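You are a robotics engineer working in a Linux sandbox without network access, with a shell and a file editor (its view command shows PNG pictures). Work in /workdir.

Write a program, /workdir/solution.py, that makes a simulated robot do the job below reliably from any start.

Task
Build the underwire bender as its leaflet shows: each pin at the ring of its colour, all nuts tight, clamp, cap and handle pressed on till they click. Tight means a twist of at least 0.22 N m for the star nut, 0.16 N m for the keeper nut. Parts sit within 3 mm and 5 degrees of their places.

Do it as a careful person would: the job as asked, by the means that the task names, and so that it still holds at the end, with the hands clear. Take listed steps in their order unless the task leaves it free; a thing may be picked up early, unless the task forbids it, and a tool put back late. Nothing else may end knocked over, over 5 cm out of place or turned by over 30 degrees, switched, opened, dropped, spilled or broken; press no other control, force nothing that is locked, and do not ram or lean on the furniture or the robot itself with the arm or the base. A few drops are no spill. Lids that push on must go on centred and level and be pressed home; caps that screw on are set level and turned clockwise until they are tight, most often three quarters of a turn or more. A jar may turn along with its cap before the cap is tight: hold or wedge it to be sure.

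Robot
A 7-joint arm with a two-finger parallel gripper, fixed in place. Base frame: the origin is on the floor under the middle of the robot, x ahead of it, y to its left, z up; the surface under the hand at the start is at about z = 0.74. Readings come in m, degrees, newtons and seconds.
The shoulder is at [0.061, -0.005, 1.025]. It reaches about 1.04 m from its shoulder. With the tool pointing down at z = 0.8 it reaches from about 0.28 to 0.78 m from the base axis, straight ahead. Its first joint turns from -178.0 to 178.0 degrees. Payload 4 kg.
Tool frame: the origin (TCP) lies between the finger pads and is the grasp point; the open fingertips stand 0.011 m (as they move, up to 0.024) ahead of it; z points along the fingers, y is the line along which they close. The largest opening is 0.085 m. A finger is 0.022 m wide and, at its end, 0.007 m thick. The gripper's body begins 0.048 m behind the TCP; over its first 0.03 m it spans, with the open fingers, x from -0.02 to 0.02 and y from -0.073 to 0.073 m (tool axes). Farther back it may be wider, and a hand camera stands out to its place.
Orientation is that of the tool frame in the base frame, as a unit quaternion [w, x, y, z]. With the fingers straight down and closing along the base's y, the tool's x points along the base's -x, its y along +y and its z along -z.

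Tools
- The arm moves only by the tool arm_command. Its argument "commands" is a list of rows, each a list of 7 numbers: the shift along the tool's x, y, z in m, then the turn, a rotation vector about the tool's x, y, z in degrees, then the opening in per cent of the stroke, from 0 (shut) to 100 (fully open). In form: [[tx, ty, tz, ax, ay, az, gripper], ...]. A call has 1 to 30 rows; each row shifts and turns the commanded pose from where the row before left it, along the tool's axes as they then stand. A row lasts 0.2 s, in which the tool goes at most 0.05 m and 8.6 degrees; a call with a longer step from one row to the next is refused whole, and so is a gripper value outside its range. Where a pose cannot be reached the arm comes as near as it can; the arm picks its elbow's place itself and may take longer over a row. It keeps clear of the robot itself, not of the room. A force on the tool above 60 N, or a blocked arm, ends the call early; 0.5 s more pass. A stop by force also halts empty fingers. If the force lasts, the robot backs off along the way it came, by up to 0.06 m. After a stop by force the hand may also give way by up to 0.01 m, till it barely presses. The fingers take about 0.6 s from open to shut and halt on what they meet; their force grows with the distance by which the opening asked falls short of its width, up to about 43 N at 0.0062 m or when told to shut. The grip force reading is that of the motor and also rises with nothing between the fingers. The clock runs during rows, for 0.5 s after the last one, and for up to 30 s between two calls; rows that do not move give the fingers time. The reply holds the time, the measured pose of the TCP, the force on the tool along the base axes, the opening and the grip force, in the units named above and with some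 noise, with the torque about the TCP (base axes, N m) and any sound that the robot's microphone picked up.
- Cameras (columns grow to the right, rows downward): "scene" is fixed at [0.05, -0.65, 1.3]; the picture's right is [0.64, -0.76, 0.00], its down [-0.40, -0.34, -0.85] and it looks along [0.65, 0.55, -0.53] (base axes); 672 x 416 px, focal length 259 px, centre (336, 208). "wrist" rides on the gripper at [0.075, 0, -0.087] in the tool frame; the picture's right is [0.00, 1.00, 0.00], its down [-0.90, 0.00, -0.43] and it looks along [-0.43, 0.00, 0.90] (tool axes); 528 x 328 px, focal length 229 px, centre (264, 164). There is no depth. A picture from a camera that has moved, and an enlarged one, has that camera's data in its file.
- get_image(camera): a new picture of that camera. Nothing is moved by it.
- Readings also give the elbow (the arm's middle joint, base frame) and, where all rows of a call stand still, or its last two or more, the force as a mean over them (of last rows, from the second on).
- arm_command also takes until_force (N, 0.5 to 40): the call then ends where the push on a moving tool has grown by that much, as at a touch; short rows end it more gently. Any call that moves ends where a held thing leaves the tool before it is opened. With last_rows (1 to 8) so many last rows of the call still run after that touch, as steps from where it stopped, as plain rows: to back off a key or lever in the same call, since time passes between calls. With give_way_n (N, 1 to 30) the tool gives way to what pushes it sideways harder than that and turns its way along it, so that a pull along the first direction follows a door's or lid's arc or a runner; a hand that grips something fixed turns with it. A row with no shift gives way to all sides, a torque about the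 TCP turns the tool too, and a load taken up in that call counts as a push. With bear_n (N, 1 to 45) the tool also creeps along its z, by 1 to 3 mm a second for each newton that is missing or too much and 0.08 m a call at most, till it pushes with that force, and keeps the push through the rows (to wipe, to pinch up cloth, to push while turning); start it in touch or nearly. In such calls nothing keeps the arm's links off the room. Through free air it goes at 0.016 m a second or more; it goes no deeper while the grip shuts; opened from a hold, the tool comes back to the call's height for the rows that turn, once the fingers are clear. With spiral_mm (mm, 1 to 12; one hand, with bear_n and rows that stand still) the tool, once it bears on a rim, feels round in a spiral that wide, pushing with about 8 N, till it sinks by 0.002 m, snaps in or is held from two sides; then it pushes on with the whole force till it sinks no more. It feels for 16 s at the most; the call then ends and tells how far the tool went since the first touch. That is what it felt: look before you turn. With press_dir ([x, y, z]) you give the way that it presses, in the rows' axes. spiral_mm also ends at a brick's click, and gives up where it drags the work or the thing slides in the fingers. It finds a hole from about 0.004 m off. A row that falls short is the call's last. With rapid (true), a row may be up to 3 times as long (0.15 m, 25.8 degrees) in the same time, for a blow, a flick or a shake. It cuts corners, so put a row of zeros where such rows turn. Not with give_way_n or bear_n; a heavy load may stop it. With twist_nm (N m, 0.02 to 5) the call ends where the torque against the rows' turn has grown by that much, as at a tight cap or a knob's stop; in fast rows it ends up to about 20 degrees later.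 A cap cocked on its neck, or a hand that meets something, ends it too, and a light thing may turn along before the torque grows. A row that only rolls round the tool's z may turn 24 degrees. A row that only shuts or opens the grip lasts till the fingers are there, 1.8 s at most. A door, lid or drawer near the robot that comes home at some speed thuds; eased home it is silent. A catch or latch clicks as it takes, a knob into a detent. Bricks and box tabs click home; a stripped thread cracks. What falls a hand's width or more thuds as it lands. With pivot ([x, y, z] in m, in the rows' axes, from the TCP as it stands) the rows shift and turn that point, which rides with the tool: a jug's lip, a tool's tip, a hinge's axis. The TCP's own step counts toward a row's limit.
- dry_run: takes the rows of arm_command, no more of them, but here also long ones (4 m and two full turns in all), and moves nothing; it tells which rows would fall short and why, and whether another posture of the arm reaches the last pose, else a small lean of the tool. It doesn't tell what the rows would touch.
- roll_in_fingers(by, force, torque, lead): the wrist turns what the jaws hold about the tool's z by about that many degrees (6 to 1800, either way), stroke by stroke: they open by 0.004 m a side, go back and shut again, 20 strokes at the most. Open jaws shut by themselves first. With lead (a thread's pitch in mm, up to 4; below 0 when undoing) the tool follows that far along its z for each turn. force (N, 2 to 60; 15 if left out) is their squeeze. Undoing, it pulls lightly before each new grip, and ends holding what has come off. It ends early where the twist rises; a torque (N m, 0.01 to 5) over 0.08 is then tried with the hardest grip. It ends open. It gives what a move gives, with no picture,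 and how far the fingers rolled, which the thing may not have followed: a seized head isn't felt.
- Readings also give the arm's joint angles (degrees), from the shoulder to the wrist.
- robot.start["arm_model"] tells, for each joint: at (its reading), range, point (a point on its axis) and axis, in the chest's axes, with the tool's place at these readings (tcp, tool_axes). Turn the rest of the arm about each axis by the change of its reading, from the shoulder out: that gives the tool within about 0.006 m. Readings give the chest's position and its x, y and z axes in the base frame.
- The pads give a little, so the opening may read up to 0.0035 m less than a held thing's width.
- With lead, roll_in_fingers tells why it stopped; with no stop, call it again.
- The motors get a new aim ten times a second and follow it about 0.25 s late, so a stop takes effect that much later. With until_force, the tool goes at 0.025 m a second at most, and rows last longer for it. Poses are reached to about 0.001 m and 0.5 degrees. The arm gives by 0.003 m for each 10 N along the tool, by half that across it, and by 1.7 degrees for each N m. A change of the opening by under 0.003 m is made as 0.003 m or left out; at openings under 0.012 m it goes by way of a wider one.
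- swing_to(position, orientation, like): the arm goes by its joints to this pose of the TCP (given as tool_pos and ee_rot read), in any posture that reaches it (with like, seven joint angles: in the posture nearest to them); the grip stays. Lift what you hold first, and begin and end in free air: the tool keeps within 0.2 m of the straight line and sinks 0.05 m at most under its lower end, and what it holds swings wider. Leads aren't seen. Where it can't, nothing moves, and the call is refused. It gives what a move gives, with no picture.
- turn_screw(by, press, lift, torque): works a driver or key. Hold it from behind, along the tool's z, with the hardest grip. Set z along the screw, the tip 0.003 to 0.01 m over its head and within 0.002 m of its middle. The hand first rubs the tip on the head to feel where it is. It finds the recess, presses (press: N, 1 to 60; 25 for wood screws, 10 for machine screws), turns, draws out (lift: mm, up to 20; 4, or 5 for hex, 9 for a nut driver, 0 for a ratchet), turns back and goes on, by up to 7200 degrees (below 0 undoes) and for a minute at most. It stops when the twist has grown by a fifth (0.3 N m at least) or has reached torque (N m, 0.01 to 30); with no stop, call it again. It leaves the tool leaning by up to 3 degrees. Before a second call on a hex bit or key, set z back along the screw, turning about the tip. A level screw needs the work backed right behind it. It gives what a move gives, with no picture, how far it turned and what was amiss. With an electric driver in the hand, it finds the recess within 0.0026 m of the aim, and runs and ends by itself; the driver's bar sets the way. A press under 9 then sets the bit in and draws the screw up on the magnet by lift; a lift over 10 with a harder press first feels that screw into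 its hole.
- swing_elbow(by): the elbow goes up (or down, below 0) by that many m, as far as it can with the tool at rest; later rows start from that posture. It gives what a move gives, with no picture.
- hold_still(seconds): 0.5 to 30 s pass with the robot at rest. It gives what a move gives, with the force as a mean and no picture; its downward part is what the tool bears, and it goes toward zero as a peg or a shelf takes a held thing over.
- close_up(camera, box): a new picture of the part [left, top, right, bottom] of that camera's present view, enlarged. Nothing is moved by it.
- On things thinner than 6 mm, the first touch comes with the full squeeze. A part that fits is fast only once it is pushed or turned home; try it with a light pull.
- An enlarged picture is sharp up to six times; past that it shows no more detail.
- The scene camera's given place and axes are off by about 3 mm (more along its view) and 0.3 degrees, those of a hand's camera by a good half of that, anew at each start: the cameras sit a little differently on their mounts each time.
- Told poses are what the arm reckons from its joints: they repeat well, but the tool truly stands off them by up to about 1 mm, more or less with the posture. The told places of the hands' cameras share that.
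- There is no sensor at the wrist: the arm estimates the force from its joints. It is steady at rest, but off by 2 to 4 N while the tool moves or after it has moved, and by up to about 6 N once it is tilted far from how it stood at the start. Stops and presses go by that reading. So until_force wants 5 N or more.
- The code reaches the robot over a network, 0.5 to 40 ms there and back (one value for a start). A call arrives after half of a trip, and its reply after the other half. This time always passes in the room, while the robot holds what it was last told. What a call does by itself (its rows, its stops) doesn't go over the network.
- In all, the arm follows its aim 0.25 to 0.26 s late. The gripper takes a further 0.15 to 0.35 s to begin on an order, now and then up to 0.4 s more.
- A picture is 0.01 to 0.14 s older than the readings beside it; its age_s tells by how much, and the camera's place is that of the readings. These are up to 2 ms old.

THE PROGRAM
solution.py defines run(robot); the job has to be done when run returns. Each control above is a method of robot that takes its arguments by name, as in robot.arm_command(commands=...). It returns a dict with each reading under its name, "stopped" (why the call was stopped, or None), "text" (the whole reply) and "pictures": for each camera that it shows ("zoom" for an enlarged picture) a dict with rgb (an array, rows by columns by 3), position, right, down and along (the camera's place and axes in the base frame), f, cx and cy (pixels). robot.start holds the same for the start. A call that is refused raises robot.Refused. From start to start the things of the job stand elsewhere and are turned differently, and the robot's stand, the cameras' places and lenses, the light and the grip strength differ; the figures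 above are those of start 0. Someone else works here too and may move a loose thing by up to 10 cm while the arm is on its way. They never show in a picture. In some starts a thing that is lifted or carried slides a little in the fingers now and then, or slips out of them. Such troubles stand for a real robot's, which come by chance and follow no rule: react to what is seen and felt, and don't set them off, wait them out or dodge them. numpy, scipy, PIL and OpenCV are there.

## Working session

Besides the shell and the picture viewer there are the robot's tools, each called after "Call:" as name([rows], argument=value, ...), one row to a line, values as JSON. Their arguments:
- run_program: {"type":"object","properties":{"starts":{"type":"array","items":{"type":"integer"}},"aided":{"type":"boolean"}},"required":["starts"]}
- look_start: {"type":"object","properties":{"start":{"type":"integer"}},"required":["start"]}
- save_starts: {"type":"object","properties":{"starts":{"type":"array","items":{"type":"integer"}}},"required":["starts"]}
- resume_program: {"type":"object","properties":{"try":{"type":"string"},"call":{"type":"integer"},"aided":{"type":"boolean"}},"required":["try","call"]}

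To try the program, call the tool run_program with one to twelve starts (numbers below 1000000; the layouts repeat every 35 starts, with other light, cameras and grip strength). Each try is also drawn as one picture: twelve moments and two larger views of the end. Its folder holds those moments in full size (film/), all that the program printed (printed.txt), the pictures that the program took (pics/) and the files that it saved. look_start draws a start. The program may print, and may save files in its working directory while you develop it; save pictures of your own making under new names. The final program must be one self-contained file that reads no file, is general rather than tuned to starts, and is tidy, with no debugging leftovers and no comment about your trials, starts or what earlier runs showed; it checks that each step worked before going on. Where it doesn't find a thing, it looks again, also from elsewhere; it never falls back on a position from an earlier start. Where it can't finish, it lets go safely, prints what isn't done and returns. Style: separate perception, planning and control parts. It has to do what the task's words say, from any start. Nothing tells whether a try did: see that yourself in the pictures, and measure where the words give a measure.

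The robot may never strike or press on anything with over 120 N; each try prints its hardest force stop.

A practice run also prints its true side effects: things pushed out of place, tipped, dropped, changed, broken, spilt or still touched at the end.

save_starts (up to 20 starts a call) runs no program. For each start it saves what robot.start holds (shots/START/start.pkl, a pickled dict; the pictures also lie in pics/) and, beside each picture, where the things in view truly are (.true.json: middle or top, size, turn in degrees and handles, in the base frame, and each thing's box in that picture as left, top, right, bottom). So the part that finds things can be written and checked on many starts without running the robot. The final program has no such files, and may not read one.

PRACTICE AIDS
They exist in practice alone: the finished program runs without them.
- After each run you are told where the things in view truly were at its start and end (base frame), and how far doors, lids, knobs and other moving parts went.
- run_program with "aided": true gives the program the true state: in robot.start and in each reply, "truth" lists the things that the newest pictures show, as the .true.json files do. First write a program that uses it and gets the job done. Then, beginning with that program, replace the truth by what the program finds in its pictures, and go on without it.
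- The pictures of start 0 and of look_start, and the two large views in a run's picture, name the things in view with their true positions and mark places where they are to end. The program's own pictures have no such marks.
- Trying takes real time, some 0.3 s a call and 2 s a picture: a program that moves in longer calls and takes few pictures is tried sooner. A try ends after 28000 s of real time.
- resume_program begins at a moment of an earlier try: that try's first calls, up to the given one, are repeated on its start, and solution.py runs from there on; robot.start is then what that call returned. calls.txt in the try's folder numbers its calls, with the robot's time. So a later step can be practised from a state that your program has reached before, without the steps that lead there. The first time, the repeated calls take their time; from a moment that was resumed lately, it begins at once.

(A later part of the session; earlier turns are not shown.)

View /workdir/v/w0.png

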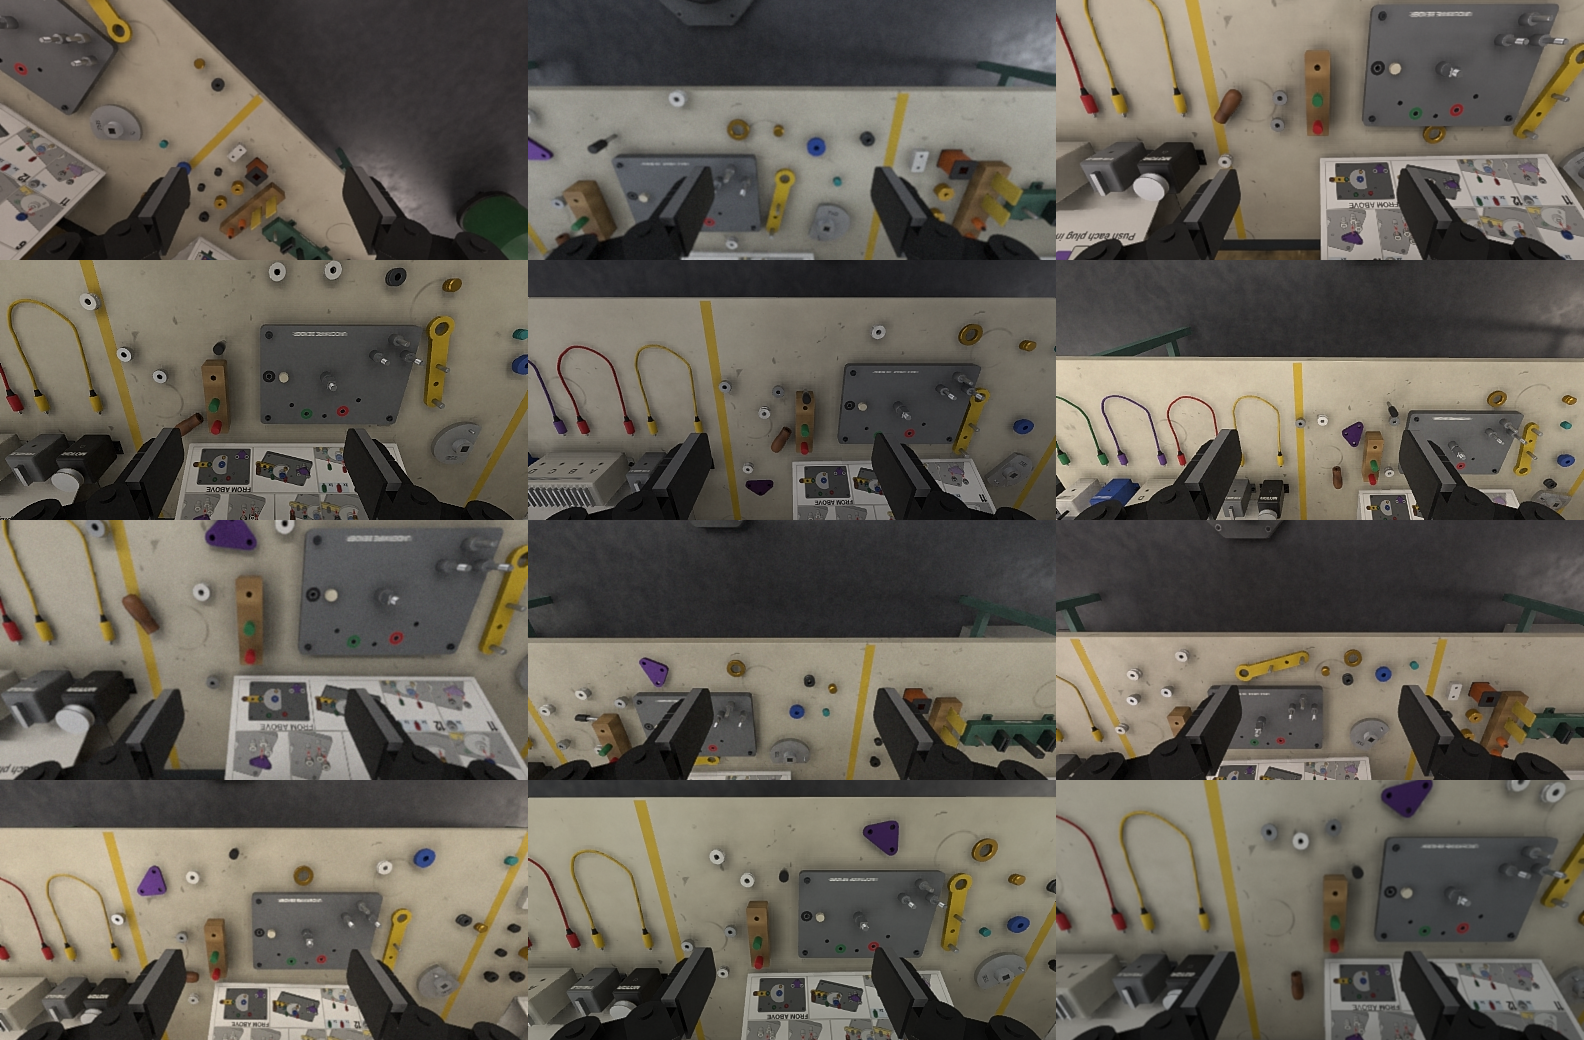

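View /workdir/v/w1.png

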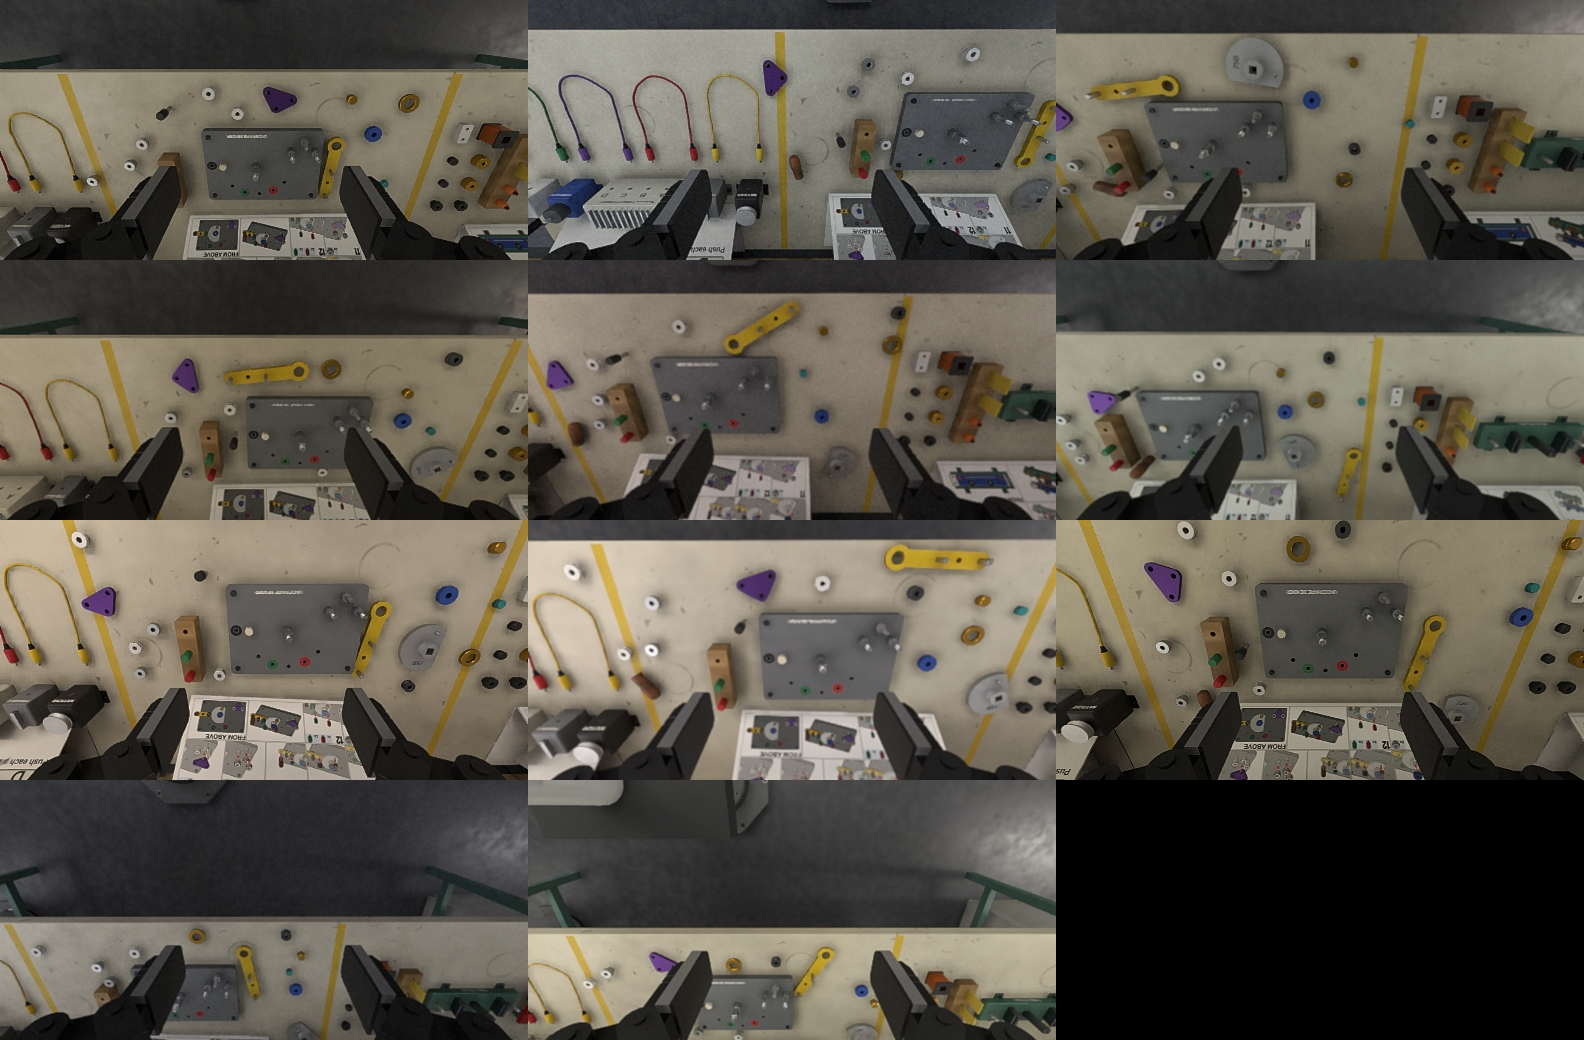

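```bash
mkdir -p /workdir/src /workdir/exp; cd /workdir; cat > exp/base0.py <<'EOF'
import numpy as np, json, time
from PIL import Image
from scipy.spatial.transform import Rotation as Rot
def Rq(q): return Rot.from_quat([q[1],q[2],q[3],q[0]]).as_matrix()
def qR(R):
    q=Rot.from_matrix(R).as_quat(); return [float(q[3]),float(q[0]),float(q[1]),float(q[2])]
def rz(d): return Rot.from_euler('z',d,degrees=True).as_matrix()
def ry(d): return Rot.from_euler('y',d,degrees=True).as_matrix()
def rx(d): return Rot.from_euler('x',d,degrees=True).as_matrix()
def tool(az,tilt=0): return rz(az)@ry(-tilt)@rx(180)
class Arm:
    def __init__(s,robot):
        s.r=robot; s.g=100; s.last=robot.start; s.pic=robot.start['pictures']['wrist']
        s.cp=s.R.T@(s.pic['position']-s.p); s.cR=s.R.T@np.array([s.pic['right'],s.pic['down'],s.pic['along']]).T
    @property
    def p(s): return np.array(s.last['tool_pos'])
    @property
    def R(s): return Rq(s.last['ee_rot'])
    def rows(s,p,R):
        p=np.array(p,float)
        rv=Rot.from_matrix(s.R.T@R).as_rotvec()
        n=int(max(1,np.ceil(np.linalg.norm(p-s.p)/0.045),np.ceil(np.degrees(np.linalg.norm(rv))/8)))
        rows=[];Rc=s.R
        for i in range(n):
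            rows.append([float(x) for x in list(Rc.T@((p-s.p)/n))+list(np.degrees(rv/n))+[s.g]])
            Rc=Rc@Rot.from_rotvec(rv/n).as_matrix()
        return rows
    def go(s,p,R,**kw):
        s.last=r=s.r.arm_command(commands=s.rows(p,R),**kw)
        print('go err',np.round((s.p-p)*1e3,1),np.round(np.degrees(Rot.from_matrix(R.T@s.R).as_rotvec()),2),r['joint angles'],r['stopped'],r['force'],r['time'])
        return r
    def swing(s,p,R,like=None):
        s.last=r=s.r.swing_to(position=[float(x) for x in p],orientation=qR(R),**({'like':like} if like else {}))
        print('swing err',np.round((s.p-p)*1e3,1),np.round(np.degrees(Rot.from_matrix(R.T@s.R).as_rotvec()),2),r['joint angles'],r['stopped'],r['time'])
    def grip(s,g):
        s.g=g; s.last=r=s.r.arm_command(commands=[[0,0,0,0,0,0,g]]); print('grip',g,r['grip_width'],r['grasp_force'],r['time'])
    def look(s,P,z,name):
        c=s.cR.T@(s.R.T@(np.array(P)-s.p)-s.cp)
        u=264+228.6*c[0]/c[2]; v=164+228.6*c[1]/c[2]
        w,h=264/z,164/z
        u=np.clip(u,w,528-w); v=np.clip(v,h,328-h)
        r=s.r.close_up(camera='wrist',box=[float(x) for x in (u-w,v-h,u+w,v+h)]) if z>1 else s.r.get_image(camera='wrist')
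        pic=r['pictures']['zoom' if z>1 else 'wrist']
        d={k:(np.array(v).tolist()) for k,v in pic.items() if k!='rgb'}
        d.update({k:s.last[k] for k in ('tool_pos','ee_rot','grip_width','joint angles')})
        Image.fromarray(pic['rgb']).save(name+'.png'); json.dump(d,open(name+'.json','w'))
        return r
EOF
cat exp/base0.py > solution.py; cat >> solution.py <<'EOF'
def run(robot):
    t0=time.time()
    a=Arm(robot)
    print(a.cp,a.cR)
    a.swing([0.55,0.19,1.0],tool(20),[20,30,0,80,0,70,0])
    C=np.array([0.575,0.19,0.752])
    print(robot.dry_run(commands=a.rows([0.9,0.19,0.9],tool(20)))['text'])
    k=0
    for az in [20,80,140,20,-40,-100]:
        a.go([0.575,0.19,0.93],tool(az))
        a.look(C,1.3,f'plate{k}'); k+=1
    for az,t in [(0,25),(0,-20),(90,25),(-60,25)]:
        R=tool(az,t)
        a.go(C-0.17*R[:,2]+0.0*R[:,0],R)
        a.look(C,1.3,f'plate{k}'); k+=1
    print('t',time.time()-t0)
    things={}
    for t in robot.start['truth']: things[t['name'].replace(' ','_')]=t['centre']
    print(things)
    for n,c in things.items():
        c=np.array(c)
        az=np.degrees(np.arctan2(c[1],c[0]-0.06))
        rad=np.hypot(c[1],c[0]-0.06)
        big=n in('bending_arm','wire_former','keeper_plate','arm_handle','black_lock_pin')
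        z={'bending_arm':1.6,'wire_former':2,'keeper_plate':3,'arm_handle':3,'black_lock_pin':4}.get(n,5)
        t=0 if rad<0.68 else 20
        R=tool(az,t)
        a.go(c+[0,0,0.21]-R@a.cp,R)
        a.look(c,z*1.1,n+'_top')
        R=tool(az,t)
        d=rz(az)@np.array([np.sin(np.radians(38-t)),0,np.cos(np.radians(38-t))])
        a.go(c+0.22*d-R@a.cp,R)
        a.look(c,z*1.2,n+'_obl')
    print('t',time.time()-t0)
EOF
```

```text
(no output)
```

Call:
run_program(starts=[0], aided=true)

```text
start 0: the program ran to its end; ended at 99 s after 74 calls; force stops 0; side effects: none; picture: runs/007_start0/film.png
truly, at the start (base frame, m): thrust washer middle [0.404, 0.273, 0.744], turned 179.0 degrees; bending arm middle [0.593, 0.4, 0.757], turned -18.0 degrees; black lock pin middle [0.439, 0.053, 0.766], turned -93.0 degrees; green stop pin middle [0.609, 0.003, 0.78], turned -90.0 degrees; wire former middle [0.692, 0.537, 0.751], turned -14.0 degrees; bending roller middle [0.534, 0.493, 0.747], turned -14.0 degrees; guide roller middle [0.44, -0.046, 0.747], turned -10.0 degrees; guide roller middle [0.478, 0.041, 0.747], turned -73.0 degrees; guide roller middle [0.438, 0.114, 0.747], turned -163.0 degrees; keeper plate middle [0.722, -0.105, 0.744], turned -58.0 degrees; star nut middle [0.534, 0.566, 0.749], turned 176.0 degrees; wire clamp middle [0.458, 0.455, 0.748], turned 13.0 degrees; roller cap middle [0.587, 0.575, 0.746], turned 52.0 degrees; arm handle middle [0.625, -0.05, 0.752], turned 128.0 degrees; keeper nut middle [0.511, -0.132, 0.749], turned 98.0 degrees; keeper nut middle [0.648, -0.138, 0.749], turned -113.0 degrees
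truly, at the end (base frame, m): thrust washer middle [0.404, 0.273, 0.744], turned 179.0 degrees; bending arm middle [0.593, 0.4, 0.757], turned -18.0 degrees; black lock pin middle [0.439, 0.053, 0.766], turned -93.0 degrees; red stop pin middle [0.653, 0.003, 0.78], turned -90.0 degrees; wire former middle [0.692, 0.537, 0.751], turned -14.0 degrees; guide roller middle [0.44, -0.046, 0.747], turned -10.0 degrees; guide roller middle [0.478, 0.041, 0.747], turned -73.0 degrees; guide roller middle [0.438, 0.114, 0.747], turned -163.0 degrees; keeper plate middle [0.722, -0.105, 0.744], turned -58.0 degrees; star nut middle [0.534, 0.566, 0.749], turned 176.0 degrees; arm handle middle [0.625, -0.05, 0.752], turned 128.0 degrees; keeper nut middle [0.511, -0.132, 0.749], turned 98.0 degrees; keeper nut middle [0.648, -0.138, 0.749], turned -113.0 degrees; yellow plug middle [0.625, -0.225, 0.747], turned -90.0 degrees; yellow plug middle [0.625, -0.325, 0.747], turned -90.0 degrees; yellow lead middle [0.516, -0.275, 0.743]
-0.45 -0.19] [39.3, 15.6, 38.6, 125.3, -14.2, 43.7, 16.7] None [1.7, -1.0, -0.7] 47.9
go err [-0.5 -0.5  0.5] [-0.15  0.45  0.39] [30.2, 33.8, 33.1, 104.8, -24.1, 48.2, 22.3] None [-0.7, 1.2, 2.1] 50.1
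go err [ 1. -0. -0.] [-0.11 -0.23 -0.49] [23.5, 33.6, 36.3, 94.2, -22.1, 59.8, 20.4] None [0.4, -0.6, 1.0] 51.9
go err [-0.  -0.4  1.1] [ 0.23  0.12 -0.03] [15.2, 51.8, 33.6, 64.7, -27.6, 70.8, 17.1] None [0.6, 0.5, 0.9] 54.1
go err [ 3.9 -1.5  0.4] [-0.12 -0.15  0.34] [46.9, 64.4, 24.3, 39.0, -25.4, 59.9, 9.4] None [1.7, -0.3, 1.2] 57.9
go err [-17.5 -15.1  -1.2] [0.04 0.15 0.22] [40.9, 79.6, 36.7, 2.1, -36.8, 78.5, 0.5] None [1.2, -1.2, 0.5] 60.5
go err [ 0.9 -0.3 -1. ] [-0.01  0.13 -0.29] [64.6, 46.2, 32.9, 85.5, -39.8, 38.6, 30.3] None [0.5, -1.0, 0.6] 63.8
go err [-1.3  0.2  1. ] [-0.05 -0.24  0.12] [62.1, 54.0, 34.2, 68.0, -38.1, 47.9, 23.1] None [0.3, 0.5, 1.5] 65.6
go err [ 0.3  0.8 -2.5] [ 0.1   0.13 -0.24] [56.2, 22.7, 51.5, 126.1, -26.9, 42.4, 30.5] None [1.1, 0.8, 1.4] 69.2
go err [ 0.  -0.9  0.5] [0.08 0.24 0.34] [44.7, 40.0, 43.7, 103.5, -35.2, 50.8, 32.0] None [0.8, 0.5, 0.8] 71.4
go err [ 0.  -0.3 -0. ] [ 0.08 -0.47 -0.18] [12.6, 53.8, 48.1, 68.4, -38.7, 73.9, 24.8] None [1.3, 0.9, -0.5] 73.5
go err [-1.1 -0.2  1. ] [-0.08  0.47  0.28] [-8.0, 79.6, 52.4, 2.2, -52.0, 98.6, 0.5] None [1.7, -0.1, 0.1] 75.7
go err [-0.2 -0.6 -0.2] [-0.1  -0.62 -0.28] [72.6, 56.3, 48.8, 71.4, -52.6, 53.0, 32.4] None [2.4, -0.9, 0.9] 80.2
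go err [ 0.3 -0.7  0.5] [0.09 0.14 0.22] [66.4, 64.0, 48.6, 51.2, -51.4, 60.4, 22.8] None [1.9, -1.7, 2.4] 81.2
go err [ 1.  -0.3 -2. ] [ 0.17  0.46 -0.21] [77.8, 47.7, 53.7, 86.0, -40.8, 66.8, 32.3] None [1.3, 0.6, 1.8] 83.8
go err [-1.7  0.9  0.8] [ 0.   -0.    0.26] [65.2, 65.0, 50.1, 48.7, -44.7, 80.9, 19.2] None [2.2, 0.2, 1.7] 86.0
go err [ 0.4 -0.5  0.1] [ 0.07 -0.24 -0.42] [66.2, 60.9, 47.9, 59.6, -51.2, 56.9, 26.9] None [1.9, -0.6, 1.1] 87.3
go err [ 0.3 -0.6 -0.5] [-0.26 -0.35  0.2 ] [57.7, 71.1, 48.7, 30.8, -49.5, 68.3, 13.0] None [1.2, 0.8, 1.9] 88.4
go err [ 0.8  0.7 -4.6] [ 0.7   0.2  -0.01] [29.6, 47.1, 61.7, 93.8, -45.2, 67.2, 38.4] None [1.2, 1.3, 0.1] 92.8
go err [-0.6  0.1 -0.5] [-0.23  0.01 -0.01] [17.1, 62.2, 56.7, 61.7, -48.9, 78.1, 26.6] None [-0.5, 0.9, 1.6] 94.4
go err [ 0.2 -0.4 -0.2] [ 0.14  0.21 -0.24] [19.0, 51.0, 61.8, 85.6, -46.5, 71.4, 36.0] None [1.4, 0.3, 2.2] 96.4
go err [-0.  -0.8  0.7] [-0.01 -0.11  0.23] [4.3, 66.6, 56.5, 48.5, -50.4, 83.4, 21.1] None [0.6, 1.0, 0.9] 98.7
t 116.41340208053589
```

```bash
cd /workdir; d=$(ls -d runs/* | tail -1); head -32 $d/printed.txt | cut -c1-400; tail -5 $d/printed.txt
```

```text
[ 7.57256707e-02 -7.74738676e-05 -8.71518031e-02] [[ 1.09660301e-03 -9.02763130e-01 -4.30092077e-01]
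 [ 1.00000320e+00  7.66659600e-04  1.15732683e-03]
 [-7.00193399e-04 -4.30096470e-01  9.02765249e-01]]
swing err [0.3 0.3 0.1] [-0.21 -0.15 -0.17] [24.7, 31.6, 6.1, 72.0, -3.1, 76.7, 1.5] None 7.9
would fall short: row 5, 6, 7, 8, 9 (row 5: joint 4 at its end (1 is at the shoulder); short by 0.011 m and 0.0 degrees; no clear posture reaches the last pose from here)
go err [ 0.2 -0.1  0.7] [ 0.36 -0.05  0.3 ] [23.1, 37.7, 5.7, 74.2, -4.0, 68.3, 2.6] None [0.1, 1.8, 1.4] 8.8
go err [-0.6 -0.5 -1. ] [-0.07  0.09 -0.43] [15.7, 38.0, -7.9, 74.5, 5.2, 67.7, 56.4] None [2.3, 1.0, 1.5] 11.0
go err [0.4 0.3 0.2] [-0.08 -0.22  0.24] [8.0, 40.0, -22.9, 73.7, 15.7, 69.3, 108.2] None [0.6, 0.3, 1.8] 13.4
go err [0.3 1.4 0. ] [-0.09 -0.13 -0.04] [23.3, 37.8, 5.6, 74.2, -3.6, 68.2, 2.5] None [0.5, -0.8, 1.3] 17.0
go err [ 0.  -1.1  0.2] [ 0.28 -0.23 -0.23] [31.6, 38.3, 21.5, 75.2, -14.4, 69.0, -49.1] None [0.9, 0.4, 0.0] 19.3
go err [ 0.3 -0.2 -0.3] [-0.13  0.34  0.3 ] [39.3, 40.8, 35.8, 75.1, -23.5, 71.7, -103.1] None [0.9, 0.3, 1.6] 21.5
go err [-0.4  0.4 -0.2] [-0.22  0.29 -0.05] [47.6, 21.7, 21.1, 116.8, 12.9, 21.3, -40.5] None [0.1, -0.3, 1.0] 24.8
go err [ 0.7 -0.3 -0. ] [ 0.15 -0.15 -0.49] [15.9, 69.0, 3.9, 16.1, -9.4, 114.4, -15.8] None [0.1, 0.7, 0.5] 27.3
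go err [-0.2  0.1  0.3] [-0.11  0.08  0.14] [-17.8, 40.3, -27.6, 86.0, -9.2, 55.7, 91.3] None [1.0, 0.9, 3.0] 30.6
go err [ 0.2 -0.1 -0.3] [-0.2   0.58  0.13] [72.7, 54.5, 64.6, 79.3, -23.8, 67.8, -74.9] None [1.5, -0.1, 2.0] 35.0
t 39.628215074539185
{'thrust_washer': [0.404, 0.273, 0.744], 'bending_arm': [0.593, 0.4, 0.757], 'black_lock_pin': [0.439, 0.053, 0.766], 'green_stop_pin': [0.609, 0.003, 0.78], 'wire_former': [0.692, 0.537, 0.751], 'bending_roller': [0.534, 0.493, 0.747], 'guide_roller': [0.438, 0.114, 0.747], 'keeper_plate': [0.722, -0.105, 0.744], 'star_nut': [0.534, 0.566, 0.749], 'wire_clamp': [0.458, 0.455, 0.748], 'roller_cap'
go err [-0.6 -0.2  0.3] [ 0.36  0.37 -0.21] [59.9, 23.1, 28.8, 118.4, -16.9, 41.9, 18.2] None [0.6, -0.5, 1.6] 38.3
go err [ 0.3  0.3 -1.1] [ 0.33 -0.25  0.01] [53.3, 40.9, 24.5, 93.5, -21.0, 50.5, 17.9] None [0.8, -0.5, 0.2] 39.9
go err [-0.3 -0.9 -0.4] [-0.18 -0.18  0.05] [49.9, 47.7, 26.9, 68.4, -20.8, 68.7, 13.7] None [-1.1, 0.4, 0.2] 41.1
go err [-0.7  0.   0.3] [-0.33  0.25 -0.09] [37.3, 78.9, 24.7, 1.7, -24.2, 99.3, 0.5] None [1.3, 0.6, 1.0] 43.4
go err [1.3 1.1 0.9] [ 0.15 -0.45 -0.19] [39.3, 15.6, 38.6, 125.3, -14.2, 43.7, 16.7] None [1.7, -1.0, -0.7] 47.9
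go err [-0.5 -0.5  0.5] [-0.15  0.45  0.39] [30.2, 33.8, 33.1, 104.8, -24.1, 48.2, 22.3] None [-0.7, 1.2, 2.1] 50.1
go err [ 1. -0. -0.] [-0.11 -0.23 -0.49] [23.5, 33.6, 36.3, 94.2, -22.1, 59.8, 20.4] None [0.4, -0.6, 1.0] 51.9
go err [-0.  -0.4  1.1] [ 0.23  0.12 -0.03] [15.2, 51.8, 33.6, 64.7, -27.6, 70.8, 17.1] None [0.6, 0.5, 0.9] 54.1
go err [ 3.9 -1.5  0.4] [-0.12 -0.15  0.34] [46.9, 64.4, 24.3, 39.0, -25.4, 59.9, 9.4] None [1.7, -0.3, 1.2] 57.9
go err [-17.5 -15.1  -1.2] [0.04 0.15 0.22] [40.9, 79.6, 36.7, 2.1, -36.8, 78.5, 0.5] None [1.2, -1.2, 0.5] 60.5
go err [ 0.9 -0.3 -1. ] [-0.01  0.13 -0.29] [64.6, 46.2, 32.9, 85.5, -39.8, 38.6, 30.3] None [0.5, -1.0, 0.6] 63.8
go err [-1.3  0.2  1. ] [-0.05 -0.24  0.12] [62.1, 54.0, 34.2, 68.0, -38.1, 47.9, 23.1] None [0.3, 0.5, 1.5] 65.6
go err [ 0.3  0.8 -2.5] [ 0.1   0.13 -0.24] [56.2, 22.7, 51.5, 126.1, -26.9, 42.4, 30.5] None [1.1, 0.8, 1.4] 69.2
go err [ 0.  -0.9  0.5] [0.08 0.24 0.34] [44.7, 40.0, 43.7, 103.5, -35.2, 50.8, 32.0] None [0.8, 0.5, 0.8] 71.4
go err [ 0.  -0.3 -0. ] [ 0.08 -0.47 -0.18] [12.6, 53.8, 48.1, 68.4, -38.7, 73.9, 24.8] None [1.3, 0.9, -0.5] 73.5
go err [ 0.8  0.7 -4.6] [ 0.7   0.2  -0.01] [29.6, 47.1, 61.7, 93.8, -45.2, 67.2, 38.4] None [1.2, 1.3, 0.1] 92.8
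go err [-0.6  0.1 -0.5] [-0.23  0.01 -0.01] [17.1, 62.2, 56.7, 61.7, -48.9, 78.1, 26.6] None [-0.5, 0.9, 1.6] 94.4
go err [ 0.2 -0.4 -0.2] [ 0.14  0.21 -0.24] [19.0, 51.0, 61.8, 85.6, -46.5, 71.4, 36.0] None [1.4, 0.3, 2.2] 96.4
go err [-0.  -0.8  0.7] [-0.01 -0.11  0.23] [4.3, 66.6, 56.5, 48.5, -50.4, 83.4, 21.1] None [0.6, 1.0, 0.9] 98.7
t 116.41340208053589
```

```bash
cd /workdir; cat > mont.py <<'EOF'
import sys
from PIL import Image, ImageDraw
def mont(files,out,cols=4,scale=1.0):
    ims=[Image.open(f).convert('RGB') for f in files]
    w,h=int(max(i.width for i in ims)*scale),int(max(i.height for i in ims)*scale)
    W=Image.new('RGB',(w*cols,h*((len(ims)+cols-1)//cols)))
    for k,(im,f) in enumerate(zip(ims,files)):
        im=im.resize((int(im.width*scale),int(im.height*scale)),Image.LANCZOS)
        ImageDraw.Draw(im).text((3,3),f.split('/')[-1][:-4],fill=(255,0,255))
        W.paste(im,((k%cols)*w,(k//cols)*h))
    W.save(out)
if __name__=='__main__':
    mont(sys.argv[4:],sys.argv[1],int(sys.argv[2]),float(sys.argv[3]))
EOF
d=runs/007_start0; python3 mont.py v/a.png 3 1 $d/{thrust_washer,bending_arm,wire_former,keeper_plate,arm_handle,black_lock_pin}_{top,obl}.png; python3 mont.py v/b.png 3 1 $d/{green_stop_pin,bending_roller,guide_roller,star_nut,wire_clamp,roller_cap,keeper_nut}_{top,obl}.png $d/plate0.png
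```

```text
(no output)
```

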